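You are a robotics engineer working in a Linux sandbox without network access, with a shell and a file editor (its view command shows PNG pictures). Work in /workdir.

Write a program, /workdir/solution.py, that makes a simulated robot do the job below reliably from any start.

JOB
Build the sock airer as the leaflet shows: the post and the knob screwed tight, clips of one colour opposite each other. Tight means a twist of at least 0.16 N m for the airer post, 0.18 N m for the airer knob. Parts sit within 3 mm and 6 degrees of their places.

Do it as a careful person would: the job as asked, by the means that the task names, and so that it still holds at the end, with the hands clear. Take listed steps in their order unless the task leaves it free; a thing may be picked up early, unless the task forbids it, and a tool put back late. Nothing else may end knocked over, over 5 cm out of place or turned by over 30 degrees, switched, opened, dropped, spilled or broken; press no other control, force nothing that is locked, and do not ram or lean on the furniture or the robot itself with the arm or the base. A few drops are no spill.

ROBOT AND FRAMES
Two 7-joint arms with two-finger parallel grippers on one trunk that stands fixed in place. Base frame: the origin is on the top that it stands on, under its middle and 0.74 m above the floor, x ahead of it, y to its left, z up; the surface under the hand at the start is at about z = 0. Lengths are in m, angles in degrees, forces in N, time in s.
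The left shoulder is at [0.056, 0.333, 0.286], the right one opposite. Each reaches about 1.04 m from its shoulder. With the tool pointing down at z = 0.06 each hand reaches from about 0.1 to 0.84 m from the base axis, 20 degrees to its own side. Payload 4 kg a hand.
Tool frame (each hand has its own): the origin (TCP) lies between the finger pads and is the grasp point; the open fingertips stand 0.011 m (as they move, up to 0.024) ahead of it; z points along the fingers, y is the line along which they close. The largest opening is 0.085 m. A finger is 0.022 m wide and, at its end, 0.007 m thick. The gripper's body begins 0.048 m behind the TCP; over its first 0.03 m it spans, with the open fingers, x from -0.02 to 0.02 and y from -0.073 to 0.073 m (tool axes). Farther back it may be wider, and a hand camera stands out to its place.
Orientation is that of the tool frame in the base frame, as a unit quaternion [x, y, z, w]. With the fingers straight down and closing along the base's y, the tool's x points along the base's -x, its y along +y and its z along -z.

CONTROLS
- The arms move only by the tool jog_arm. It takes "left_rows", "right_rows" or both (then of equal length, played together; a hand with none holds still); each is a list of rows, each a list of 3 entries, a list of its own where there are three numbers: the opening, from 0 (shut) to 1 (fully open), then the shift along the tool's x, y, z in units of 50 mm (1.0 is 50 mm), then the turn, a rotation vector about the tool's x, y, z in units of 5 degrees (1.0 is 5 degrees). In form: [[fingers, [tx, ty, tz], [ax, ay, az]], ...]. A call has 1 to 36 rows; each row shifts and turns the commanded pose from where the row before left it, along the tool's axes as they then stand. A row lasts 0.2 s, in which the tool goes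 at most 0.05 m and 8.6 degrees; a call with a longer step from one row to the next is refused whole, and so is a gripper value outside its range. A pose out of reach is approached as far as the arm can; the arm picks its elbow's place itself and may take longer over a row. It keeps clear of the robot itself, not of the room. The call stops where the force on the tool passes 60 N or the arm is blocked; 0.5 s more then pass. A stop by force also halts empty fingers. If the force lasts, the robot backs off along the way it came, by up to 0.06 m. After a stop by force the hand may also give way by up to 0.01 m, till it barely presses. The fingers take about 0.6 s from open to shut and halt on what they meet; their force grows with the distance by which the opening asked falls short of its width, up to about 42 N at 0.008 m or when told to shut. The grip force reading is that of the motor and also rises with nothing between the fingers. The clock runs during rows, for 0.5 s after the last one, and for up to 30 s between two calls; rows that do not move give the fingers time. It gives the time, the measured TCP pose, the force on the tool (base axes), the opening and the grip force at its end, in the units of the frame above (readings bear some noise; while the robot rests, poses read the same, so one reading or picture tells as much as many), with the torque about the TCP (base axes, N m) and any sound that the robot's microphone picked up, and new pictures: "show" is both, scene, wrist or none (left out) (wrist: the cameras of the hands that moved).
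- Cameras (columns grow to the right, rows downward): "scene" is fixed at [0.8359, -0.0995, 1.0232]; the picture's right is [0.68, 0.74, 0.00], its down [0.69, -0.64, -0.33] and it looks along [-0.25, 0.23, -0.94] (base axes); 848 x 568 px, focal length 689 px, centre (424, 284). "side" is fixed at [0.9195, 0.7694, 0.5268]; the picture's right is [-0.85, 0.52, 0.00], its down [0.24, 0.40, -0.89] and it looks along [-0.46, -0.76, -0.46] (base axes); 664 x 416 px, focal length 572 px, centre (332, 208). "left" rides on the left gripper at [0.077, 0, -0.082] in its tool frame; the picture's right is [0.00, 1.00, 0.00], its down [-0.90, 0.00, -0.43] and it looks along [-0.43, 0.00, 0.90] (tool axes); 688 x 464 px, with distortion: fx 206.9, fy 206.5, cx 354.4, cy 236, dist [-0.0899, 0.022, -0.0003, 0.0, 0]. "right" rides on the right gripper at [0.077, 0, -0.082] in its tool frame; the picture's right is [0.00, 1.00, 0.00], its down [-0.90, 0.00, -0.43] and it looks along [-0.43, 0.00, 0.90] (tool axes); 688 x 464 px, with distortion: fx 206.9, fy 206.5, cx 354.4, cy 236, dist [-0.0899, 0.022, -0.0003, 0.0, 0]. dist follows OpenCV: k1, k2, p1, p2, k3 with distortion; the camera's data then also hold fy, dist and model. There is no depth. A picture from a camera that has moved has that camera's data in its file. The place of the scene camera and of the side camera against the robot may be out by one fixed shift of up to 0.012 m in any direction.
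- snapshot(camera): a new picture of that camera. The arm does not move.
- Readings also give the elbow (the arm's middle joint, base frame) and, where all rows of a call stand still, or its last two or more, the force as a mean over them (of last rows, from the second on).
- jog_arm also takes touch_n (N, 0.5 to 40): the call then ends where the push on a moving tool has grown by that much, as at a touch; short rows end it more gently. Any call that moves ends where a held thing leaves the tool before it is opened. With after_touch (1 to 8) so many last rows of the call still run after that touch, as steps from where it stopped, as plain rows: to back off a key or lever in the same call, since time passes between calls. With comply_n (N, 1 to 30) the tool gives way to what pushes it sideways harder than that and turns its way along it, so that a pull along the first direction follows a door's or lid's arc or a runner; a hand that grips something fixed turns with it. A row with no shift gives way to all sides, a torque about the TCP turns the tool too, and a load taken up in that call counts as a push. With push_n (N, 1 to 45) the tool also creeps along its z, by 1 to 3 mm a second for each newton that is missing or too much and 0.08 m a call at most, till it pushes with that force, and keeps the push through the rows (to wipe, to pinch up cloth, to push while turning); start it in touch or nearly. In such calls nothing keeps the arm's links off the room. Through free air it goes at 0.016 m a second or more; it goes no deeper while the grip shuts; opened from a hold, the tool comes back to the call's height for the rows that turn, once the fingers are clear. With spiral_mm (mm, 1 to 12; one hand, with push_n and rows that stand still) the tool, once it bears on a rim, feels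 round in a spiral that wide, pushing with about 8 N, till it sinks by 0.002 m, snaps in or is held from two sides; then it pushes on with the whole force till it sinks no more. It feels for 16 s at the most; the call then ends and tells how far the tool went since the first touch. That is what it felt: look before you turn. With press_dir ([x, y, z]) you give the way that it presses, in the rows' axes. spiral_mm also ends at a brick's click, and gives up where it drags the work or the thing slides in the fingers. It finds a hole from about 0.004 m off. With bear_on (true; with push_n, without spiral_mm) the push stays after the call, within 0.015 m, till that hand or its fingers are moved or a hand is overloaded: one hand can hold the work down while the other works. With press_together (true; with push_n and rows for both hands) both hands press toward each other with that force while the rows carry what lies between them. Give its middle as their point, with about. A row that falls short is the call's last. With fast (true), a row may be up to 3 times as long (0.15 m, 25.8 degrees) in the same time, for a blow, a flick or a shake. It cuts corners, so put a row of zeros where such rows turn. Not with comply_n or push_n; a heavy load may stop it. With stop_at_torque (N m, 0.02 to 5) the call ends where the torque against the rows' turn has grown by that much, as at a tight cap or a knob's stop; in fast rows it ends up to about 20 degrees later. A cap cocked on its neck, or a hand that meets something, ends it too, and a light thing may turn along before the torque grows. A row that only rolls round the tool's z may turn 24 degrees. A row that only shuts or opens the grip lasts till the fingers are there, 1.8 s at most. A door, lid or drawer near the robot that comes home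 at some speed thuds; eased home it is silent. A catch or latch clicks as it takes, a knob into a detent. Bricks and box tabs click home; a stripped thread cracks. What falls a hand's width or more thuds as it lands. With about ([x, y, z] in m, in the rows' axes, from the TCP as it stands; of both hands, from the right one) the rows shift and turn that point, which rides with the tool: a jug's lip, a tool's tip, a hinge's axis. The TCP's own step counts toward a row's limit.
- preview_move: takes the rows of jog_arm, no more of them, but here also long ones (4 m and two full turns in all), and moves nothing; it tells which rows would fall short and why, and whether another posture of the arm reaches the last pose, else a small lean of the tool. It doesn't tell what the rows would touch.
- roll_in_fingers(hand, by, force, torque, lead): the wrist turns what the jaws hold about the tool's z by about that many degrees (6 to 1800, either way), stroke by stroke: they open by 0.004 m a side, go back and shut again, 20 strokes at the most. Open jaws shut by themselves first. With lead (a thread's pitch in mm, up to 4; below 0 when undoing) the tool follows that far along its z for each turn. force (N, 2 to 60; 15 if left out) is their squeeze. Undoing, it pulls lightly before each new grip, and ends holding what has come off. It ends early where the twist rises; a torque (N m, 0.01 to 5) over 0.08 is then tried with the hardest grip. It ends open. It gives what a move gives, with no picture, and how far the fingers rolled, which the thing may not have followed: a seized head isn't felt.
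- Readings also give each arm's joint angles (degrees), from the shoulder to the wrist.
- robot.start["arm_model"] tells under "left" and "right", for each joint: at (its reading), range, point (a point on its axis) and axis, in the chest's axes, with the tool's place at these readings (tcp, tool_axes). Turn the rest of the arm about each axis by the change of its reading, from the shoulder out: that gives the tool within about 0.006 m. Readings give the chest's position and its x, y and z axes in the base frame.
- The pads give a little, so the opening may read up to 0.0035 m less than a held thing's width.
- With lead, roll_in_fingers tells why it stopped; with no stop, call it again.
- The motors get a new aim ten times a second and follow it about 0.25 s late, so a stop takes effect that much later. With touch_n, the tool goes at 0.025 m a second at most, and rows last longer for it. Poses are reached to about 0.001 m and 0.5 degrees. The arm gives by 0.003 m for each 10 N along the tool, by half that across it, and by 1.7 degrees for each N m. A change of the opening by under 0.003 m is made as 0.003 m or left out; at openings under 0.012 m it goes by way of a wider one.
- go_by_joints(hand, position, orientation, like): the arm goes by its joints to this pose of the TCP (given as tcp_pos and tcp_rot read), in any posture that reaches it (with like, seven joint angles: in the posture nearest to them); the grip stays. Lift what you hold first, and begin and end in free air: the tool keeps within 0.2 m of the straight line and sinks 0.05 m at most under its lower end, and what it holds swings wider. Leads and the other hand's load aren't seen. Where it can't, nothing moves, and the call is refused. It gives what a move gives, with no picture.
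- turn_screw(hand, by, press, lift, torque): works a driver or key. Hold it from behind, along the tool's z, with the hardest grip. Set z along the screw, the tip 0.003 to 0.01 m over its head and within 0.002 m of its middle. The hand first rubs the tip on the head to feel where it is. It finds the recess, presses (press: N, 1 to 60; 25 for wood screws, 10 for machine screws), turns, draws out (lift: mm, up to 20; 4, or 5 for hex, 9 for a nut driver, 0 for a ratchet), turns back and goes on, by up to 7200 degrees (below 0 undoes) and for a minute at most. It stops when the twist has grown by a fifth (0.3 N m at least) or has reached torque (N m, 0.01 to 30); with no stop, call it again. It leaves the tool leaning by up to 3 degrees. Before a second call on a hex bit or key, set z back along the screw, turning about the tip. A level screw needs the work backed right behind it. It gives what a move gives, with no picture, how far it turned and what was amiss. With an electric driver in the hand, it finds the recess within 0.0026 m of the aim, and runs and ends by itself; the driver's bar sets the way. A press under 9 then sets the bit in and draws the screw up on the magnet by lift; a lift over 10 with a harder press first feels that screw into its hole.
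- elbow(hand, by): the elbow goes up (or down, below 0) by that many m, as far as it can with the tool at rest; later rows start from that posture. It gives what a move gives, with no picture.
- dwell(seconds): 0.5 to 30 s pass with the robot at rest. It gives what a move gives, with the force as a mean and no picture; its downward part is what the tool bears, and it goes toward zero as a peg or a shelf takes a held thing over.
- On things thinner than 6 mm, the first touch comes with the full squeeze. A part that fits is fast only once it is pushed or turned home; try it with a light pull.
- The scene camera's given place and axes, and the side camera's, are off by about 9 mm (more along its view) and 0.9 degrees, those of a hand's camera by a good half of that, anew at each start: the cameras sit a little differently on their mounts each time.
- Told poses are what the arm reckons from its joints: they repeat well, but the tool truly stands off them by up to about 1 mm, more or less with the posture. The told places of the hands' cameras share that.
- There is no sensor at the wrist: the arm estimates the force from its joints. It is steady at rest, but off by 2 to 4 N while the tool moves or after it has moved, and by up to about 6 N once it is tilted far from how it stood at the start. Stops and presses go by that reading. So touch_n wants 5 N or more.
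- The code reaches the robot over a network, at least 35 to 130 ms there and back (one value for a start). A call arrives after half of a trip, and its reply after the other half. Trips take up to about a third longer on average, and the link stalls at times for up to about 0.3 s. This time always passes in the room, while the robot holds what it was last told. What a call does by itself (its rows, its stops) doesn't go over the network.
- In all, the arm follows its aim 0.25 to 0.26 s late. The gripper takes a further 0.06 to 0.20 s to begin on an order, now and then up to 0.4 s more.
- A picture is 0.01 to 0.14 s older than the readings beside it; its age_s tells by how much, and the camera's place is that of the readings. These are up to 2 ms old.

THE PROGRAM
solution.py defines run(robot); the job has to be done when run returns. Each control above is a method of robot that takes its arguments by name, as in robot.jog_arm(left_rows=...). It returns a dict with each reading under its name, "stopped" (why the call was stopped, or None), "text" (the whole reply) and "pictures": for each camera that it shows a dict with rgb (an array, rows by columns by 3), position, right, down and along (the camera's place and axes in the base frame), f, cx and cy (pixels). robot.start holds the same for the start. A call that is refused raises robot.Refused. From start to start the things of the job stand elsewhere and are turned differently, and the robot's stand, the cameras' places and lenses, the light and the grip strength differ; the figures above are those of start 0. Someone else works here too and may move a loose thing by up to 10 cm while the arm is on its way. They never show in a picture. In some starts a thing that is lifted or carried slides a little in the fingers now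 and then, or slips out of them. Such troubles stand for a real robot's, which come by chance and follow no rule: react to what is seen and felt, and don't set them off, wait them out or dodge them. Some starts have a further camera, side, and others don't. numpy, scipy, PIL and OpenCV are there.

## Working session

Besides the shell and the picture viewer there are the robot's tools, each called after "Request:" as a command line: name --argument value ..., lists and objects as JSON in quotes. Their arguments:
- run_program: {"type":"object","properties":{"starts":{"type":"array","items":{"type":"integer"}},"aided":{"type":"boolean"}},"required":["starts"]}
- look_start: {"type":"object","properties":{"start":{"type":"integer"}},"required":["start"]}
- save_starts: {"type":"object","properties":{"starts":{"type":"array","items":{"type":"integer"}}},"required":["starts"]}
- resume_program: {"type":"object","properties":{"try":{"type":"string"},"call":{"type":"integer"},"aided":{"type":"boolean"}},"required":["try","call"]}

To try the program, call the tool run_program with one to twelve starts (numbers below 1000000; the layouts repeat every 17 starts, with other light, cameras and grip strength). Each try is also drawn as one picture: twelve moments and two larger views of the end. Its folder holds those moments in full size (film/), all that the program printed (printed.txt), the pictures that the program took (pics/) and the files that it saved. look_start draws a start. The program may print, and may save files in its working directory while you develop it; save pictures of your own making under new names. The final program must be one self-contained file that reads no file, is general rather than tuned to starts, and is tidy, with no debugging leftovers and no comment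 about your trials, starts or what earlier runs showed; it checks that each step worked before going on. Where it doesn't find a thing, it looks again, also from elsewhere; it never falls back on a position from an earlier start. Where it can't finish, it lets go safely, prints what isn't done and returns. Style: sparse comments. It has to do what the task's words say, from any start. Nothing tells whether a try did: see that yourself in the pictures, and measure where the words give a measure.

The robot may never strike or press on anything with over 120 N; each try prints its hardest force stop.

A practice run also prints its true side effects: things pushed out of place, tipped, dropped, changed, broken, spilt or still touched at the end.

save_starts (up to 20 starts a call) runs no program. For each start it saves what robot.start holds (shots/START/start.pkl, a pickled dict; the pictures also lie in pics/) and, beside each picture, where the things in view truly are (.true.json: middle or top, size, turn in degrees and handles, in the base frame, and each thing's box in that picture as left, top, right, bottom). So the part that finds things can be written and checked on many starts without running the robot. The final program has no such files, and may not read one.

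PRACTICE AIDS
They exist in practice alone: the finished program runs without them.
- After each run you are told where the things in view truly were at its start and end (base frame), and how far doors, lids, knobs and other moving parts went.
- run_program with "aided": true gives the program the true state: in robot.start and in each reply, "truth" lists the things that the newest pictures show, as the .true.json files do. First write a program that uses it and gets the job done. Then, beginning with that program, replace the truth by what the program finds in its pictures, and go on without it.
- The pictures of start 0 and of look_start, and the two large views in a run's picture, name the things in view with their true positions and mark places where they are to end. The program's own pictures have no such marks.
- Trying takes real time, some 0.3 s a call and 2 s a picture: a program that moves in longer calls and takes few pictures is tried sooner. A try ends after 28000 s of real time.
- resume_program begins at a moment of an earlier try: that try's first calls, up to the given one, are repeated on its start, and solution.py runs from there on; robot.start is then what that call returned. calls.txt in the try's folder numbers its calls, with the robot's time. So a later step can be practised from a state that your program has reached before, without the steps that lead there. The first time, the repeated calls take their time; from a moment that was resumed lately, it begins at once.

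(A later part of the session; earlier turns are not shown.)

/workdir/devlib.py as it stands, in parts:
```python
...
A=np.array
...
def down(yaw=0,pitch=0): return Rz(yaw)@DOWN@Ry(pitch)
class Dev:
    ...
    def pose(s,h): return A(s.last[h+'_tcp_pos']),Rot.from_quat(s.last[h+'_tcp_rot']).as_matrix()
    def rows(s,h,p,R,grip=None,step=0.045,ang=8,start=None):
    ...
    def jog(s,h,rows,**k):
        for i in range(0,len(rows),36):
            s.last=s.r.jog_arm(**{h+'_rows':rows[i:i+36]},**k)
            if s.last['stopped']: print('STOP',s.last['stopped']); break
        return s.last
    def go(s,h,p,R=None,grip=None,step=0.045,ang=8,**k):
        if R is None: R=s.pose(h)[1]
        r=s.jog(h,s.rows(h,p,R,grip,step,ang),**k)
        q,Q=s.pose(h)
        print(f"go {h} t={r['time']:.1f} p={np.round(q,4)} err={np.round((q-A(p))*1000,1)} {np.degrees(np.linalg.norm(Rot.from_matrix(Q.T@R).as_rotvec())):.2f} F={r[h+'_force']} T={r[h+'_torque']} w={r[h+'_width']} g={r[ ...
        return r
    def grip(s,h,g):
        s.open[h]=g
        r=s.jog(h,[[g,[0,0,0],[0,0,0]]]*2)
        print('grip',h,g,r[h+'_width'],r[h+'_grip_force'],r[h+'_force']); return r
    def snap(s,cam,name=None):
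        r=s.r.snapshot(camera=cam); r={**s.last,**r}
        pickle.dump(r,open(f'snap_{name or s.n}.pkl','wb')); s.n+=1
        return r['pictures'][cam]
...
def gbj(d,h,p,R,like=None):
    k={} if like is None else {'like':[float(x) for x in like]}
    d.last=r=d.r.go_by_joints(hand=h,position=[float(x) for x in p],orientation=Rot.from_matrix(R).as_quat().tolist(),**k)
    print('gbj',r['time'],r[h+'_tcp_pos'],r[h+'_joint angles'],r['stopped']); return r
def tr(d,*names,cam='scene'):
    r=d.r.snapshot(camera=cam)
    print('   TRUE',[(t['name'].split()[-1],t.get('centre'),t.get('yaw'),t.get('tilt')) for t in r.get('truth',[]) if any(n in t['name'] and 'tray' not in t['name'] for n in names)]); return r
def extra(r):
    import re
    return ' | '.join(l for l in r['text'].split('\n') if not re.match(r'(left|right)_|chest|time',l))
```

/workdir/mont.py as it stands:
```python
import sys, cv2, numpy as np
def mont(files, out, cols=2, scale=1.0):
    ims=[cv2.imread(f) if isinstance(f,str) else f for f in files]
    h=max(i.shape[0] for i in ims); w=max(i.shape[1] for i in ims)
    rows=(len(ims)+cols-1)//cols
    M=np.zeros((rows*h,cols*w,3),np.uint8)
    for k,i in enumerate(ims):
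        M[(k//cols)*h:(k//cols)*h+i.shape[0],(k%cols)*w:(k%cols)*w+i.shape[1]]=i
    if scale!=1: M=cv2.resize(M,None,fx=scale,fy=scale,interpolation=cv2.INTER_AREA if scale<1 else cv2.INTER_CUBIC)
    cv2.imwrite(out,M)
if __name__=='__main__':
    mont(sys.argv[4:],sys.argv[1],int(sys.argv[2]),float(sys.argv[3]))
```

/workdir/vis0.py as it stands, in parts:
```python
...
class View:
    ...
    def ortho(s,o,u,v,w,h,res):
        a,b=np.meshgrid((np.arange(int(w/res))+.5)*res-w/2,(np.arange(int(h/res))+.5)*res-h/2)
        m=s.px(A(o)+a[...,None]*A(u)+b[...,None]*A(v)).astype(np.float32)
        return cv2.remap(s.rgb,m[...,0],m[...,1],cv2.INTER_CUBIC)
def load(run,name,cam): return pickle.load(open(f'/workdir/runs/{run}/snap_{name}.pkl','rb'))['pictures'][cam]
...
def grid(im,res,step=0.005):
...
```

Request:
resume_program --try "008_start7" --call 54 --aided true

```text
start 7: the program ran to its end; ended at 203 s after 38 calls; force stops 0; side effects: sa post is still touched; picture: runs/009_start7/film.png
truly, at the start (base frame, m): airer foot middle [0.488, 0.015, 0.021], turned 64.0 degrees; airer hub middle [0.481, -0.253, 0.014], turned 66.0 degrees; airer arm middle [0.593, 0.223, 0.07], turned 80.0 degrees; orange sock clip middle [0.61, 0.323, 0.047], turned 80.0 degrees; airer arm middle [0.538, 0.232, 0.07], turned 80.0 degrees; blue sock clip middle [0.5, 0.342, 0.047], turned 80.0 degrees; airer arm middle [0.483, 0.242, 0.07], turned 80.0 degrees; orange sock clip middle [0.555, 0.332, 0.047], turned 80.0 degrees; airer arm middle [0.428, 0.251, 0.07], turned 80.0 degrees; blue sock clip middle [0.445, 0.351, 0.047], turned 80.0 degrees; lock disc middle [0.597, -0.243, 0.009], turned 96.0 degrees; airer post middle [0.449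, -0.325, 0.076], turned 90.0 degrees; airer knob middle [0.577, -0.301, 0.019], turned 101.0 degrees; sock airer leaflet middle [0.205, -0.011, 0.133], turned 78.0 degrees; airer arm tray middle [0.518, 0.278, 0.037], turned 80.0 degrees; airer post tray middle [0.524, -0.275, 0.009], turned 90.0 degrees
truly, at the end (base frame, m): airer foot middle [0.488, 0.015, 0.021], turned 64.0 degrees; airer hub middle [0.481, -0.253, 0.014], turned 66.0 degrees; airer arm middle [0.593, 0.223, 0.07], turned 80.0 degrees; orange sock clip middle [0.61, 0.323, 0.047], turned 80.0 degrees; airer arm middle [0.538, 0.232, 0.07], turned 80.0 degrees; blue sock clip middle [0.5, 0.342, 0.047], turned 80.0 degrees; airer arm middle [0.483, 0.242, 0.07], turned 80.0 degrees; orange sock clip middle [0.555, 0.332, 0.047], turned 80.0 degrees; airer arm middle [0.428, 0.251, 0.07], turned 80.0 degrees; blue sock clip middle [0.445, 0.351, 0.047], turned 80.0 degrees; lock disc middle [0.597, -0.243, 0.009], turned 96.0 degrees; airer post middle [0.488, 0.015, 0.1], turned 90.0 degrees; airer knob middle [0.582, -0.3, 0.019], turned 11.0 degrees; airer arm tray middle [0.518, 0.278, 0.037], turned 80.0 degrees; sock airer leaflet middle [0.205, -0.011, 0.133], turned 78.0 degrees; airer post tray middle [0.524, -0.275, 0.009], turned 90.0 degrees
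grip right 0 0.0297 20.5 [-1.1, -1.1, 0.4]
[0.33, -0.17, 0.05]
0 120.3 [0.04, -0.22, 0.24] [-0.9, -0.8, 0.2] 
1 118.4 [0.15, -0.12, 0.15] [-0.8, -0.4, 0.8] 
   TRUE [('foot', [0.488, 0.015, 0.021], 64.0, 0), ('post', [0.488, 0.015, 0.1], 90.0, 0)]
2 116.0 [0.13, -0.03, 0.13] [-0.8, -0.5, 0.3] 
3 114.1 [0.16, -0.09, 0.13] [-0.8, -1.1, 0.4] 
   TRUE [('foot', [0.488, 0.015, 0.021], 64.0, 0), ('post', [0.488, 0.015, 0.1], 90.0, 0)]
4 111.9 [0.16, -0.17, 0.18] [-1.6, -3.0, 0.9] 
5 110.2 [0.22, -0.13, 0.08] [-1.2, -0.6, 0.0] 
   TRUE [('foot', [0.488, 0.015, 0.021], 64.0, 0), ('post', [0.488, 0.015, 0.1], 90.0, 0)]
6 108.0 [0.18, -0.15, 0.15] [-0.7, -1.9, 0.5] 
7 106.0 [0.18, 0.01, -0.08] [-0.4, -0.6, 0.2] 
   TRUE [('foot', [0.488, 0.015, 0.021], 64.0, 0), ('post', [0.488, 0.015, 0.1], 90.0, 0)]
8 103.9 [0.23, 0.05, -0.02] [-0.2, -0.1, 0.6] 
9 101.9 [0.14, 0.07, 0.05] [0.2, -1.9, 0.4] 
   TRUE [('foot', [0.488, 0.015, 0.021], 64.0, 0), ('post', [0.488, 0.015, 0.1], 90.0, 0)]
10 100.0 [0.17, 0.06, 0.01] [0.5, 0.2, 0.5] 
11 98.2 [0.11, 0.06, 0.02] [0.1, -0.5, 0.6] 
   TRUE [('foot', [0.488, 0.015, 0.021], 64.0, 0), ('post', [0.488, 0.015, 0.1], 90.0, 0)]
12 96.3 [0.24, 0.08, 0.21] [0.1, -0.3, 0.1] 
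13 94.1 [0.11, 0.0, 0.07] [0.3, -2.7, -0.3] 
   TRUE [('foot', [0.488, 0.015, 0.021], 64.0, 0), ('post', [0.488, 0.015, 0.1], 90.0, 0)]
```

```bash
cd /workdir; cat > solution.py <<'E'
import sys; sys.path.insert(0,'/workdir')
from devlib import *
def run(robot):
    robot.start=robot.dwell(seconds=0.5); d=Dev(robot)
    h='right'
    def series(g,a,n):
        T=[]
        for i in range(n):
            r=d.jog(h,[[g,[0,0,0],[0,0,a/5]]]); T.append(r['right_torque'][2])
        print(g,a,T,np.mean(T[1:]).round(3))
    series(0.6,3,8); series(0.6,-3,8)
    d.grip(h,0); d.jog(h,[[0,[0,0,0],[0,0,0]]]*5); print(d.last['right_grip_force'])
    series(0,3,8); tr(d,'post','foot')
    F=[]
    for i in range(9):
        r=d.jog(h,[[0,[0,0,0.002/0.05],[0,0,0]]]); F.append((r['right_tcp_pos'][2],r['right_force'][2],r['right_grip_force']))
        if r['stopped']: break
    print(F)
    d.grip(h,0.6); d.grip(h,0)
    series(0,3,8); tr(d,'post','foot')
    d.grip(h,0.6); d.grip(h,0)
    series(0,-1.5,10); tr(d,'post','foot')
    d.grip(h,0.6); p,R=d.pose(h); d.go(h,p+[0,0,0.1]); d.grip(h,0); d.grip(h,0)
E
```

```text
(no output)
```

Request:
resume_program --try "008_start7" --call 54 --aided true

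```text
start 7: the program ran to its end; ended at 229 s after 65 calls; force stops 0; side effects: none; picture: runs/010_start7/film.png
truly, at the start (base frame, m): airer foot middle [0.488, 0.015, 0.021], turned 64.0 degrees; airer hub middle [0.481, -0.253, 0.014], turned 66.0 degrees; airer arm middle [0.593, 0.223, 0.07], turned 80.0 degrees; orange sock clip middle [0.61, 0.323, 0.047], turned 80.0 degrees; airer arm middle [0.538, 0.232, 0.07], turned 80.0 degrees; blue sock clip middle [0.5, 0.342, 0.047], turned 80.0 degrees; airer arm middle [0.483, 0.242, 0.07], turned 80.0 degrees; orange sock clip middle [0.555, 0.332, 0.047], turned 80.0 degrees; airer arm middle [0.428, 0.251, 0.07], turned 80.0 degrees; blue sock clip middle [0.445, 0.351, 0.047], turned 80.0 degrees; lock disc middle [0.597, -0.243, 0.009], turned 96.0 degrees; airer post middle [0.449, -0.325, 0.076], turned 90.0 degrees; airer knob middle [0.577, -0.301, 0.019], turned 101.0 degrees; sock airer leaflet middle [0.205, -0.011, 0.133], turned 78.0 degrees; airer arm tray middle [0.518, 0.278, 0.037], turned 80.0 degrees; airer post tray middle [0.524, -0.275, 0.009], turned 90.0 degrees
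truly, at the end (base frame, m): airer foot middle [0.493, 0.015, 0.021], turned 70.0 degrees; airer hub middle [0.481, -0.253, 0.014], turned 66.0 degrees; airer arm middle [0.593, 0.223, 0.07], turned 80.0 degrees; orange sock clip middle [0.61, 0.323, 0.047], turned 80.0 degrees; airer arm middle [0.538, 0.232, 0.07], turned 80.0 degrees; blue sock clip middle [0.5, 0.342, 0.047], turned 80.0 degrees; airer arm middle [0.483, 0.242, 0.07], turned 80.0 degrees; orange sock clip middle [0.555, 0.332, 0.047], turned 80.0 degrees; airer arm middle [0.428, 0.251, 0.07], turned 80.0 degrees; blue sock clip middle [0.445, 0.351, 0.047], turned 80.0 degrees; lock disc middle [0.597, -0.243, 0.009], turned 96.0 degrees; airer post middle [0.493, 0.015, 0.1], turned 102.0 degrees; airer knob middle [0.582, -0.3, 0.019], turned 11.0 degrees; sock airer leaflet middle [0.205, -0.011, 0.133], turned 78.0 degrees; airer arm tray middle [0.518, 0.278, 0.037], turned 80.0 degrees; airer post tray middle [0.524, -0.275, 0.009], turned 90.0 degrees
0.6 3 [-0.08, 0.02, -0.04, -0.05, -0.07, -0.12, -0.05, -0.25] -0.08
0.6 -3 [-0.08, -0.14, -0.23, -0.08, -0.22, -0.01, 0.06, -0.19] -0.116
grip right 0 0.0297 20.9 [-1.8, -0.5, 0.1]
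20.8
0 3 [0.02, 0.18, 0.03, -0.03, 0.0, 0.06, 0.01, 0.19] 0.063
   TRUE [('foot', [0.488, 0.015, 0.021], 64.0, 0), ('post', [0.488, 0.015, 0.1], 90.0, 0)]
[(0.1249, 3.4, 21.1), (0.1249, 7.1, 20.7), (0.1249, 10.2, 20.9), (0.1248, 13.4, 20.3), (0.1239, 15.2, 21.1), (0.1238, 18.6, 20.9), (0.1238, 21.9, 21.2), (0.1237, 25.4, 21.0), (0.1237, 28.7, 21.1)]
grip right 0.6 0.0508 0.0 [-1.0, -0.3, 0.3]
grip right 0 0.0297 21.2 [-0.6, -0.2, -0.1]
0 3 [0.44, 0.61, 0.45, 0.42, 0.33, 0.43, 0.57, 0.56] 0.481
   TRUE [('foot', [0.488, 0.015, 0.021], 64.0, 0), ('post', [0.488, 0.015, 0.1], 90.0, 0)]
grip right 0.6 0.0508 0.0 [-0.7, 0.7, 0.4]
grip right 0 0.0297 20.7 [-1.3, 0.4, 2.6]
0 -1.5 [-0.14, -0.32, -0.31, -0.18, -0.1, -0.03, -0.05, 0.23, -0.31, -0.09] -0.129
   TRUE [('foot', [0.493, 0.015, 0.021], 70.0, 0), ('post', [0.493, 0.015, 0.1], 102.0, 0)]
grip right 0.6 0.0508 0.1 [0.0, 0.1, 1.5]
go right t=226.7 p=[0.488  0.0157 0.207 ] err=[ -5.4  -0.1 -17. ] 0.89 F=[-1.2, -0.9, 0.1] T=[0.31, -0.13, -0.17] w=0.0508 g=0.1
grip right 0 0.0 17.1 [-0.8, -1.0, 0.2]
grip right 0 0.0 16.9 [-0.7, -1.1, 0.1]
```

```bash
cd /workdir; cat > solution.py <<'E'
import sys; sys.path.insert(0,'/workdir')
from devlib import *
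def run(robot):
    robot.start=robot.dwell(seconds=0.5); d=Dev(robot)
    h='right'
    def series(g,a,n):
        T=[]
        for i in range(n):
            r=d.jog(h,[[g,[0,0,0],[0,0,a/5]]]); T.append(r['right_torque'][2])
        print(g,a,T,np.mean(T[1:]).round(3),r['right_tcp_pos'],r['right_force'])
    p,R=d.pose(h)
    d.go(h,p+[0,0,0.006],grip=0.6)
    d.grip(h,0)
    series(0,3,8); tr(d,'post','foot')
    series(0.6,3,8)
    d.grip(h,0)
    F=[]
    for i in range(12):
        r=d.jog(h,[[0,[0,0,0.002/0.05],[0,0,0]]]); F.append((r['right_tcp_pos'][2],r['right_force'][2]))
        if r['stopped']: break
    print(F)
    r=d.grip(h,0.6); print(r['right_tcp_pos']); r=d.last=robot.dwell(seconds=1); print(r['right_tcp_pos'],r['right_force'],extra(r))
    F=[]
    for i in range(12):
        r=d.jog(h,[[0.6,[0,0,-0.002/0.05],[0,0,0]]]); F.append((r['right_tcp_pos'][2],r['right_force'][2]))
    print(F)
E
```

```text
(no output)
```

Request:
resume_program --try "008_start7" --call 54 --aided true

```text
start 7: the program ran to its end; ended at 213 s after 47 calls; force stops 0; side effects: none; picture: runs/011_start7/film.png
truly, at the start (base frame, m): airer foot middle [0.488, 0.015, 0.021], turned 64.0 degrees; airer hub middle [0.481, -0.253, 0.014], turned 66.0 degrees; airer arm middle [0.593, 0.223, 0.07], turned 80.0 degrees; orange sock clip middle [0.61, 0.323, 0.047], turned 80.0 degrees; airer arm middle [0.538, 0.232, 0.07], turned 80.0 degrees; blue sock clip middle [0.5, 0.342, 0.047], turned 80.0 degrees; airer arm middle [0.483, 0.242, 0.07], turned 80.0 degrees; orange sock clip middle [0.555, 0.332, 0.047], turned 80.0 degrees; airer arm middle [0.428, 0.251, 0.07], turned 80.0 degrees; blue sock clip middle [0.445, 0.351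, 0.047], turned 80.0 degrees; lock disc middle [0.597, -0.243, 0.009], turned 96.0 degrees; airer post middle [0.449, -0.325, 0.076], turned 90.0 degrees; airer knob middle [0.577, -0.301, 0.019], turned 101.0 degrees; sock airer leaflet middle [0.205, -0.011, 0.133], turned 78.0 degrees; airer arm tray middle [0.518, 0.278, 0.037], turned 80.0 degrees; airer post tray middle [0.524, -0.275, 0.009], turned 90.0 degrees
truly, at the end (base frame, m): airer foot middle [0.488, 0.015, 0.021], turned 64.0 degrees; airer hub middle [0.481, -0.253, 0.014], turned 66.0 degrees; airer arm middle [0.593, 0.223, 0.07], turned 80.0 degrees; orange sock clip middle [0.61, 0.323, 0.047], turned 80.0 degrees; airer arm middle [0.538, 0.232, 0.07], turned 80.0 degrees; blue sock clip middle [0.5, 0.342, 0.047], turned 80.0 degrees; airer arm middle [0.483, 0.242, 0.07], turned 80.0 degrees; orange sock clip middle [0.555, 0.332, 0.047], turned 80.0 degrees; airer arm middle [0.428, 0.251, 0.07], turned 80.0 degrees; blue sock clip middle [0.445, 0.351, 0.047], turned 80.0 degrees; lock disc middle [0.597, -0.243, 0.009], turned 96.0 degrees; airer post middle [0.488, 0.015, 0.1], turned 90.0 degrees; airer knob middle [0.582, -0.3, 0.019], turned 11.0 degrees; airer arm tray middle [0.518, 0.278, 0.037], turned 80.0 degrees; sock airer leaflet middle [0.205, -0.011, 0.133], turned 78.0 degrees; airer post tray middle [0.524, -0.275, 0.009], turned 90.0 degrees
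go right t=172.4 p=[0.488  0.0137 0.1307] err=[-0.2 -0.1  0. ] 0.00 F=[-1.2, -0.5, -0.5] T=[0.15, -0.18, -0.15] w=0.0508 g=0.0
grip right 0 0.0297 21.1 [-0.2, 0.0, -0.2]
0 3 [0.08, -0.02, 0.06, 0.0, -0.02, -0.03, 0.03, 0.19] 0.03 [0.488, 0.0138, 0.1307] [-0.4, -1.4, 0.8]
   TRUE [('foot', [0.488, 0.015, 0.021], 64.0, 0), ('post', [0.488, 0.015, 0.1], 90.0, 0)]
0.6 3 [-0.1, -0.08, 0.02, -0.09, -0.09, -0.13, -0.16, -0.12] -0.093 [0.4875, 0.014, 0.1308] [-0.2, -0.4, -0.2]
grip right 0 0.0297 20.5 [-1.1, -0.4, 0.1]
[(0.131, 3.4), (0.131, 6.6), (0.131, 10.1), (0.1305, 12.0), (0.1289, 12.1), (0.127, 12.9), (0.1256, 13.8), (0.1239, 15.6), (0.1239, 17.8), (0.1238, 21.2), (0.1238, 24.4), (0.1237, 28.0)]
grip right 0.6 0.0508 0.0 [1.1, -1.1, 0.6]
[0.4885, 0.0156, 0.124]
[0.4884, 0.0156, 0.124] [1.1, -1.0, 0.7] 
[(0.1237, 24.5), (0.1237, 21.3), (0.1237, 17.8), (0.1238, 14.5), (0.1238, 11.6), (0.1239, 8.1), (0.124, 5.5), (0.124, 2.8), (0.1245, 0.2), (0.1269, -0.8), (0.1289, -0.6), (0.1309, -0.2)]
```

```bash
cd /workdir
cat > solution.py <<'E'
import sys; sys.path.insert(0,'/workdir')
from devlib import *
def run(robot):
    robot.start=robot.dwell(seconds=0.5); d=Dev(robot)
    h='right'
    def series(lab,g,a,n,**k):
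        T=[];S=set()
        for i in range(n):
            r=d.jog(h,[[g,[0,0,0],[0,0,a/5]]],**k); T.append(r['right_torque'][2]); S.add(extra(r)[:90])
        print(lab,'T %.3f +- %.3f'%(np.mean(T[1:]),np.std(T[1:])/np.sqrt(n-1)),r['right_tcp_pos'],r['right_force'],r['right_width'],r['right_grip_force'],[s for s in S if 'allow' not in s][:2])
    def back(): d.jog(h,[[0.6,[0,0,0],[0,0,-4]]]*2)
    p,R=d.pose(h); p[2]=0
    d.go(h,p+[0,0,0.131],grip=0.6)
    series('free',0.6,2,20); back()
    d.grip(h,0); series('tip grip',0,2,20); d.grip(h,0.6); back()
    d.go(h,p+[0,0,0.126]); d.grip(h,0); series('deep grip',0,2,20); 
    d.jog(h,[[0,[0,0,0],[0,0,0]]]*8,push_n=30)
    series('deep+palm30',0,2,20,push_n=30); tr(d,'post','foot')
    d.jog(h,[[0,[0,0,-0.1],[0,0,0]]]); d.grip(h,0.6); d.go(h,p+[0,0,0.15]);d.go(h,p+[0,0,0.15]); back(); back()
    d.grip(h,0); series('spindle',0,2,10)
    d.jog(h,[[0,[0,0,0],[0,0,0]]]*8,push_n=30)
    series('shoulder30',0,2,20,push_n=30); tr(d,'post','foot')
E
```

```text
(no output)
```

Request:
resume_program --try "008_start7" --call 54 --aided true

```text
start 7: the program ran to its end; ended at 284 s after 129 calls; force stops 0; side effects: sa post is still touched; picture: runs/012_start7/film.png
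truly, at the start (base frame, m): airer foot middle [0.488, 0.015, 0.021], turned 64.0 degrees; airer hub middle [0.481, -0.253, 0.014], turned 66.0 degrees; airer arm middle [0.593, 0.223, 0.07], turned 80.0 degrees; orange sock clip middle [0.61, 0.323, 0.047], turned 80.0 degrees; airer arm middle [0.538, 0.232, 0.07], turned 80.0 degrees; blue sock clip middle [0.5, 0.342, 0.047], turned 80.0 degrees; airer arm middle [0.483, 0.242, 0.07], turned 80.0 degrees; orange sock clip middle [0.555, 0.332, 0.047], turned 80.0 degrees; airer arm middle [0.428, 0.251, 0.07], turned 80.0 degrees; blue sock clip middle [0.445, 0.351, 0.047], turned 80.0 degrees; lock disc middle [0.597, -0.243, 0.009], turned 96.0 degrees; airer post middle [0.449, -0.325, 0.076], turned 90.0 degrees; airer knob middle [0.577, -0.301, 0.019], turned 101.0 degrees; sock airer leaflet middle [0.205, -0.011, 0.133], turned 78.0 degrees; airer arm tray middle [0.518, 0.278, 0.037], turned 80.0 degrees; airer post tray middle [0.524, -0.275, 0.009], turned 90.0 degrees
truly, at the end (base frame, m): airer foot middle [0.488, 0.015, 0.021], turned 63.0 degrees; airer hub middle [0.481, -0.253, 0.014], turned 66.0 degrees; airer arm middle [0.593, 0.223, 0.07], turned 80.0 degrees; orange sock clip middle [0.61, 0.323, 0.047], turned 80.0 degrees; airer arm middle [0.538, 0.232, 0.07], turned 80.0 degrees; blue sock clip middle [0.5, 0.342, 0.047], turned 80.0 degrees; airer arm middle [0.483, 0.242, 0.07], turned 80.0 degrees; orange sock clip middle [0.555, 0.332, 0.047], turned 80.0 degrees; airer arm middle [0.428, 0.251, 0.07], turned 80.0 degrees; blue sock clip middle [0.445, 0.351, 0.047], turned 80.0 degrees; lock disc middle [0.597, -0.243, 0.009], turned 96.0 degrees; airer post middle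 [0.488, 0.015, 0.1], turned 89.0 degrees; airer knob middle [0.582, -0.3, 0.019], turned 11.0 degrees; airer arm tray middle [0.518, 0.278, 0.037], turned 80.0 degrees; sock airer leaflet middle [0.205, -0.011, 0.133], turned 78.0 degrees; airer post tray middle [0.524, -0.275, 0.009], turned 90.0 degrees
go right t=172.4 p=[0.4879 0.0136 0.1315] err=[-0.3 -0.2  0.5] 0.00 F=[-1.2, -0.5, -0.4] T=[0.22, -0.2, -0.16] w=0.0508 g=0.0
free T -0.142 +- 0.017 [0.4874, 0.014, 0.1308] [-0.6, -0.8, 0.6] 0.0508 0.0 []
grip right 0 0.0297 21.0 [-0.4, -1.0, 0.5]
tip grip T 0.089 +- 0.023 [0.4879, 0.0142, 0.1308] [-0.1, 0.1, 0.8] 0.0297 20.9 []
grip right 0.6 0.0508 0.1 [-0.3, 0.1, 0.9]
go right t=211.4 p=[0.4887 0.0139 0.1259] err=[ 0.5  0.1 -0.1] 0.41 F=[-1.1, -0.2, 0.5] T=[0.08, -0.27, -0.17] w=0.0508 g=0.0
grip right 0 0.0297 21.0 [-2.2, -0.8, 0.8]
deep grip T 0.049 +- 0.026 [0.4881, 0.0142, 0.1257] [-3.4, -1.4, 1.8] 0.0297 20.8 []
deep+palm30 T 0.468 +- 0.021 [0.4902, 0.0163, 0.1239] [-8.7, -6.2, 29.9] 0.0301 20.8 []
   TRUE [('foot', [0.488, 0.015, 0.021], 64.0, 0), ('post', [0.488, 0.015, 0.1], 90.0, 0)]
grip right 0.6 0.0511 0.0 [0.3, -0.8, 0.0]
go right t=251.8 p=[0.4875 0.0115 0.1351] err=[ -0.7  -2.3 -14.9] 1.55 F=[-0.1, -1.0, -0.1] T=[0.29, 0.01, -0.1] w=0.0511 g=0.1
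go right t=252.6 p=[0.4878 0.0137 0.1494] err=[-0.4 -0.1 -0.6] 0.00 F=[0.2, -1.2, 0.1] T=[0.28, 0.14, -0.14] w=0.0511 g=0.0
grip right 0 0.0119 20.6 [0.8, -0.4, 0.0]
spindle T -0.082 +- 0.031 [0.4878, 0.0145, 0.1495] [-0.7, 0.6, 0.1] 0.0115 20.8 []
shoulder30 T 0.073 +- 0.023 [0.4885, 0.0158, 0.1425] [-6.9, -5.5, 29.1] 0.0119 20.6 []
   TRUE [('foot', [0.488, 0.015, 0.021], 63.0, 0), ('post', [0.488, 0.015, 0.1], 89.0, 0)]
```

```bash
cd /workdir
cat > solution.py <<'E'
import sys; sys.path.insert(0,'/workdir')
from devlib import *
def run(robot):
    robot.start=robot.dwell(seconds=0.5); d=Dev(robot)
    h='right'; Z=lambda g:[[g,[0,0,0],[0,0,0]]]
    def show(l): r=d.last; print(l,r['time'],r[h+'_tcp_pos'],r[h+'_force'],r[h+'_width'],extra(r)[:300])
    p,R=d.pose(h)
    d.go(h,p+[0,0,0.12],grip=1)
    gbj(d,h,[0.481,-0.253,0.2],down(-24),[5,40,-15,95,10,50,130])
    d.go(h,[0.481,-0.253,0.08],down(-24),grip=0.85); d.go(h,[0.481,-0.253,0.027],down(-24))
    d.grip(h,0); d.snap(h,'hubheld')
    d.go(h,[0.481,-0.253,0.23]); d.go(h,[0.488,0.015,0.21],down(-90)); d.go(h,[0.488,0.0145,0.2],down(-90)); d.snap(h,'hubover'); tr(d,'hub','post',cam=h)
    d.go(h,[0.488,0.0145,0.135],touch_n=6,step=0.003); show('touch'); 
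    d.jog(h,Z(0)*10,push_n=12,spiral_mm=2); show('spiral'); tr(d,'hub','post',cam=h)
    d.grip(h,0.85); p,R=d.pose(h); d.go(h,p+[0,0,0.05]); d.snap(h,'hubon'); tr(d,'hub','post',cam=h)
    d.go(h,p+[0,0,0.1]); d.go(h,[0.5,-0.35,0.25],down(-90))
    h='left'; R=down(80)
    d.go(h,[0.5,0.25,0.25],R,grip=0.4)
    c=A([0.538,0.232,0])-0.01*A([np.cos(np.radians(80)),np.sin(np.radians(80)),0])
    d.go(h,c+[0,0,0.13],R); d.snap(h,'armpre'); d.go(h,c+[0,0,0.094],R); d.grip(h,0); d.go(h,c+[0,0,0.22],R); d.snap(h,'armup')
    d.go(h,[0.488,0.015+0.06,0.2],down(90)); d.snap(h,'armover'); r=tr(d,'hub','arm',cam=h)
    for k,(yaw,dx,z) in enumerate([(90,0.06,0.19),(20,0.05,0.2),(160,0.05,0.2),(230,0.05,0.2),(90,0.05,0.25)]):
        d.go(h,A([0.488,0.015,z])-down(yaw)[:,0]*dx,down(yaw)); d.jog(h,Z(0)); d.snap(h,f'hubL{k}')
E
```

```text
(no output)
```

Request:
resume_program --try "008_start7" --call 54 --aided true

```text
start 7: the program ran to its end; ended at 256 s after 46 calls; force stops 0; side effects: sa arm1 is still touched; picture: runs/013_start7/film.png
truly, at the start (base frame, m): airer foot middle [0.488, 0.015, 0.021], turned 64.0 degrees; airer hub middle [0.481, -0.253, 0.014], turned 66.0 degrees; airer arm middle [0.593, 0.223, 0.07], turned 80.0 degrees; orange sock clip middle [0.61, 0.323, 0.047], turned 80.0 degrees; airer arm middle [0.538, 0.232, 0.07], turned 80.0 degrees; blue sock clip middle [0.5, 0.342, 0.047], turned 80.0 degrees; airer arm middle [0.483, 0.242, 0.07], turned 80.0 degrees; orange sock clip middle [0.555, 0.332, 0.047], turned 80.0 degrees; airer arm middle [0.428, 0.251, 0.07], turned 80.0 degrees; blue sock clip middle [0.445, 0.351, 0.047], turned 80.0 degrees; lock disc middle [0.597, -0.243, 0.009], turned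 96.0 degrees; airer post middle [0.449, -0.325, 0.076], turned 90.0 degrees; airer knob middle [0.577, -0.301, 0.019], turned 101.0 degrees; sock airer leaflet middle [0.205, -0.011, 0.133], turned 78.0 degrees; airer arm tray middle [0.518, 0.278, 0.037], turned 80.0 degrees; airer post tray middle [0.524, -0.275, 0.009], turned 90.0 degrees
truly, at the end (base frame, m): airer foot middle [0.488, 0.015, 0.021], turned 64.0 degrees; airer hub middle [0.488, 0.015, 0.128], turned 0.0 degrees; airer arm middle [0.593, 0.223, 0.07], turned 80.0 degrees; orange sock clip middle [0.61, 0.323, 0.047], turned 80.0 degrees; airer arm middle [0.488, 0.076, 0.226], turned 90.0 degrees; blue sock clip middle [0.5, 0.342, 0.047], turned 80.0 degrees; airer arm middle [0.483, 0.242, 0.07], turned 80.0 degrees; orange sock clip middle [0.555, 0.332, 0.047], turned 80.0 degrees; airer arm middle [0.428, 0.251, 0.07], turned 80.0 degrees; blue sock clip middle [0.445, 0.351, 0.047], turned 80.0 degrees; lock disc middle [0.597, -0.243, 0.009], turned 96.0 degrees; airer post middle [0.488, 0.015, 0.1], turned 91.0 degrees; airer knob middle [0.582, -0.3, 0.019], turned 11.0 degrees; airer post tray middle [0.524, -0.275, 0.009], turned 90.0 degrees; airer arm tray middle [0.517, 0.278, 0.037], turned 80.0 degrees; sock airer leaflet middle [0.205, -0.011, 0.133], turned 78.0 degrees
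 a turn about the tool's z of: [260.0, -160.0] | stopped in row 20 (right hand): the force on the tool changed by as much as was asked; the commanded pose now lies on the row's line, as far along as the tool got
spiral 218.2 [0.4873, 0.014, 0.1479] [6.0, -0.9, 9.0] 0.056 right joints allow a turn about the tool's z of: [260.0, -160.0] | the right tool went since the first touch: [-0.0009, 0.0, -0.0008]
   TRUE [('hub', [0.488, 0.015, 0.128], 0.0, 0), ('post', [0.488, 0.015, 0.1], 91.0, 0)]
grip right 0.85 0.0721 0.1 [-0.7, -0.4, 0.1]
go right t=221.3 p=[0.4824 0.014  0.1916] err=[-5.   0.  -6.3] 0.58 F=[0.7, -0.5, 0.4] T=[0.1, 0.16, -0.26] w=0.0721 g=0.0
   TRUE [('hub', [0.488, 0.015, 0.128], 0.0, 0), ('post', [0.488, 0.015, 0.1], 91.0, 0)]
go right t=222.7 p=[0.488  0.0146 0.2479] err=[0.6 0.6 0. ] 0.68 F=[-0.8, 0.1, 0.3] T=[0.24, -0.08, -0.34] w=0.0721 g=0.0
go right t=225.9 p=[ 0.5017 -0.349   0.2497] err=[ 1.7  1.  -0.3] 0.38 F=[-0.3, -0.7, 0.4] T=[0.16, 0.01, -0.06] w=0.0721 g=0.0
go left t=229.4 p=[0.4999 0.2509 0.2496] err=[-0.1  0.9 -0.4] 0.27 F=[-0.4, -0.2, 0.1] T=[0.07, 0.14, -0.12] w=0.0343 g=0.1
go left t=230.7 p=[0.5361 0.2213 0.1301] err=[-0.2 -0.9  0.1] 0.16 F=[0.4, 1.7, -0.4] T=[-0.23, 0.18, -0.08] w=0.0343 g=0.1
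go left t=231.7 p=[0.5359 0.2221 0.0947] err=[-0.4 -0.1  0.7] 0.23 F=[0.4, -0.2, 0.2] T=[0.03, 0.11, -0.05] w=0.0343 g=0.0
grip left 0 0.0129 20.3 [0.1, -0.3, 0.2]
go left t=234.5 p=[0.5362 0.2225 0.2202] err=[-0.1  0.3  0.2] 0.26 F=[-0.9, -0.6, -1.5] T=[0.08, -0.01, -0.07] w=0.0129 g=20.5
go left t=236.0 p=[0.4883 0.075  0.1994] err=[ 0.3  0.  -0.6] 0.23 F=[0.3, 0.4, -0.7] T=[-0.09, 0.21, -0.07] w=0.0129 g=20.8
   TRUE [('hub', [0.488, 0.015, 0.128], 0.0, 0), ('arm', [0.593, 0.223, 0.07], 80.0, 0), ('arm', [0.488, 0.085, 0.175], 90.0, 0), ('arm', [0.483, 0.242, 0.07], 80.0, 0), ('arm', [0.428, 0.251, 0.07], 80.0, 0)]
go left t=237.2 p=[0.4885 0.0748 0.19  ] err=[ 0.5 -0.2  0. ] 0.26 F=[-0.2, -0.8, 0.1] T=[0.15, 0.19, -0.01] w=0.0129 g=20.4
go left t=240.6 p=[0.5341 0.0315 0.2004] err=[-0.9 -0.6  0.4] 0.24 F=[-0.1, -0.6, 0.7] T=[0.0, 0.25, -0.1] w=0.0129 g=20.6
go left t=245.9 p=[0.4403 0.0323 0.1999] err=[-0.7  0.2 -0.1] 0.22 F=[-0.1, -0.3, -0.6] T=[0.08, 0.07, -0.04] w=0.0129 g=20.7
go left t=249.3 p=[ 0.4558 -0.0235  0.2   ] err=[-0.1 -0.2  0. ] 0.37 F=[0.3, 0.5, -1.6] T=[-0.07, 0.16, -0.06] w=0.0129 g=20.6
go left t=254.5 p=[0.4885 0.0652 0.2506] err=[0.5 0.2 0.6] 0.26 F=[-0.3, 0.0, -1.3] T=[-0.05, 0.13, -0.1] w=0.0129 g=20.7
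```

```bash
cd /workdir; head -9 runs/013_start7/printed.txt | cut -c1-200 | tail -4; tail -3 runs/013_start7/calls.txt; python3 - <<'E'
import pickle,cv2
from mont import mont
def im(n,c,box=(90,370,215,495)):
    r=pickle.load(open(f'runs/013_start7/snap_{n}.pkl','rb'))
    return cv2.resize(r['pictures'][c]['rgb'][box[0]:box[1],box[2]:box[3],::-1],None,fx=1.6,fy=1.6,interpolation=cv2.INTER_CUBIC)
mont([im('hubheld','right',(140,420,215,495)),im('hubover','right',(140,420,215,495)),im('hubon','right'),im('armpre','left'),im('armup','left'),im('hubL0','left'),im('hubL1','left'),im('hubL4','left')],'view/a.png',4)
E
```

```text
go right t=192.8 p=[ 0.4804 -0.2529  0.2286] err=[-0.6  0.1 -1.4] 0.00 F=[-0.5, -0.4, 0.5] T=[0.15, -0.22, -0.15] w=0.056 g=20.4
go right t=195.3 p=[0.4887 0.0149 0.2108] err=[ 0.7 -0.1  0.8] 0.50 F=[-0.8, -0.3, 0.7] T=[0.18, -0.19, -0.22] w=0.056 g=20.8
go right t=196.1 p=[0.4882 0.0143 0.2001] err=[ 0.2 -0.2  0.1] 0.50 F=[-0.2, -0.7, 0.9] T=[0.19, -0.07, -0.1] w=0.056 g=21.0
   TRUE [('hub', [0.488, 0.015, 0.18], 0.0, 2), ('post', [0.488, 0.015, 0.1], 90.0, 0)]
98 254.5 s jog_arm
99 255.3 s jog_arm
100 255.5 s snapshot
```

View /workdir/view/a.png

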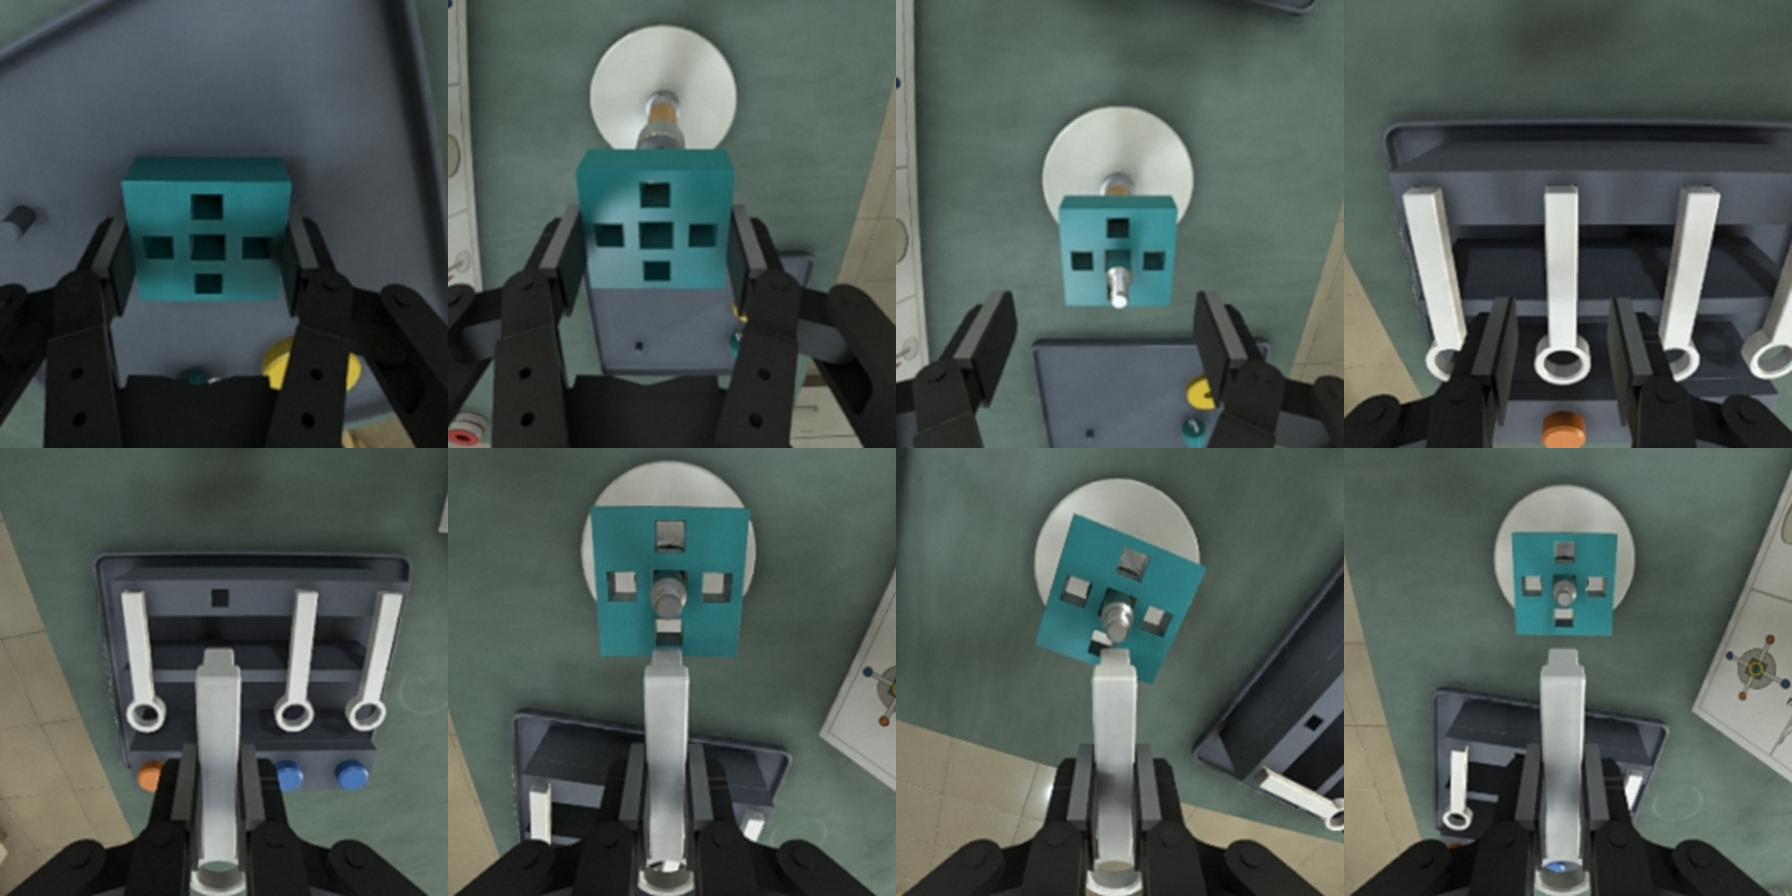

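```bash
cd /workdir
python3 - <<'E'
from vis0 import *
from mont import mont
fx=np.load('fix0_right.npy'); res=0.0002
V=lambda r,n,c='right',f=fx:View(load(r,n,c),f)
ims=[grid(V('005_start0','armside').ortho([0.5435,0.0994,0.175],[1,0,0],[0,0,-1],0.13,0.08,res),res),
grid(V('005_start0','footside').ortho([0.487,0.071,0.02],[1,0,0],[0,0,-1],0.14,0.08,res),res),
grid(V('005_start0','clipside').ortho([0.5435,0.099,0.18],[0,0,-1],[1,0,0],0.13,0.08,res),res),
grid(V('006_start0','knob0').ortho([0.5845,-0.275,0.024],[0,-1,0],[0,0,-1],0.13,0.08,res),res),
grid(V('006_start0','disc0').ortho([0.5845,-0.175,0.014],[1,0,0],[0,-1,0],0.13,0.08,res),res),
grid(V('005_start0','armpre','left',np.load('fix0_left.npy')).ortho([0.543,0.267,0.084],[np.cos(1.501),np.sin(1.501),0],[np.sin(1.501),-np.cos(1.501),0],0.14,0.08,res),res)]
mont(ims,'view/a.png',3)
E
```

```text
(no output)
```

View /workdir/view/a.png

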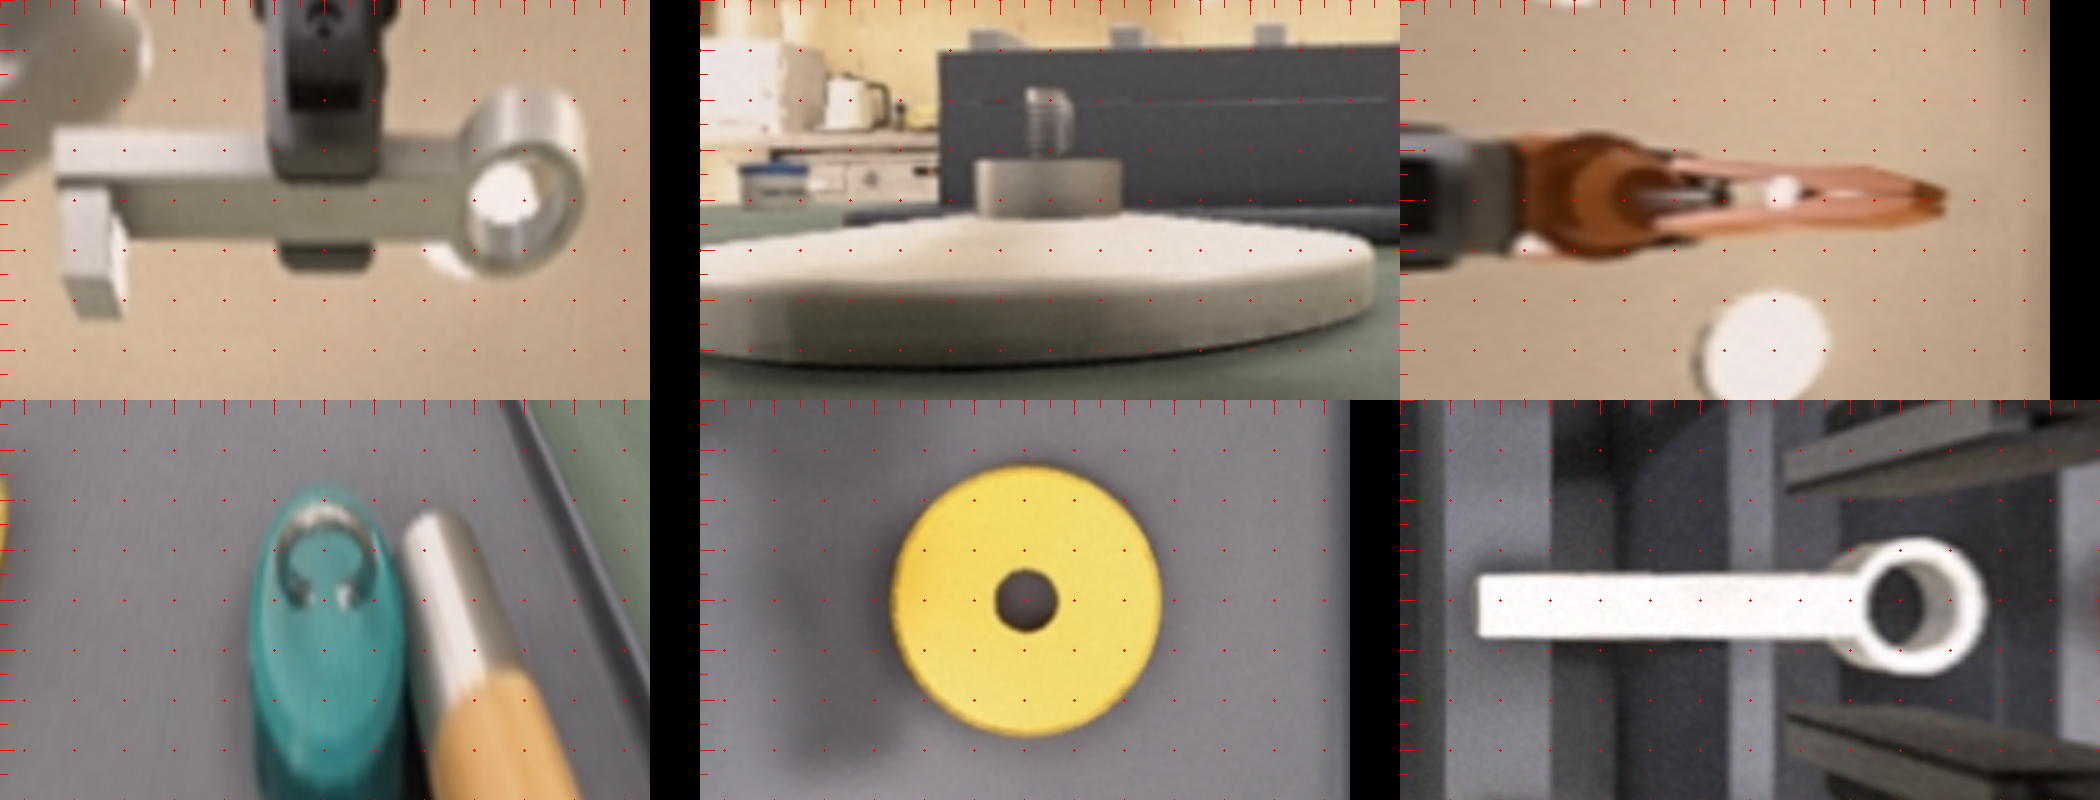

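```bash
cd /workdir
cat runs/007_start7/calls.txt | tail -5; cat > solution.py <<'E'
import sys; sys.path.insert(0,'/workdir')
from devlib import *
def run(robot):
    robot.start=robot.dwell(seconds=0.5); d=Dev(robot); d.open['right']=0
    h='right'; R=down(-90); Z=[[0,[0,0,0],[0,0,0]]]
    def go(p,**k): return d.jog(h,d.rows(h,p,R,None,k.pop('step',0.045)),**k)
    c=A([0.4879,0.0146,0])
    for off in [(0,0),(0,.7),(0,1.4),(0,2.1),(0,3),(0.7,0),(1.4,0),(2.1,0),(-1.4,0),(0,-1.4)]:
        t=c+np.r_[off,0]/1000; tr_=[]
        go(t+[0,0,0.15])
        for z in (0.146,0.143,0.141):
            go(t+[0,0,z]); tr_.append(((d.pose(h)[0]-t)[:2]*1000).round(1).tolist())
        r=go(t+[0,0,0.125],touch_n=6,step=0.002)
        print(off,tr_,((d.pose(h)[0]-c)*1000).round(1),r[h+'_force'],bool(r['stopped']))
        p=d.pose(h)[0]; go([p[0],p[1],0.15])
    tr(d,'post','foot')
E
```

```text
37 37.4 s jog_arm
38 38.2 s jog_arm
39 38.4 s snapshot
40 41.0 s jog_arm
41 41.1 s snapshot
```

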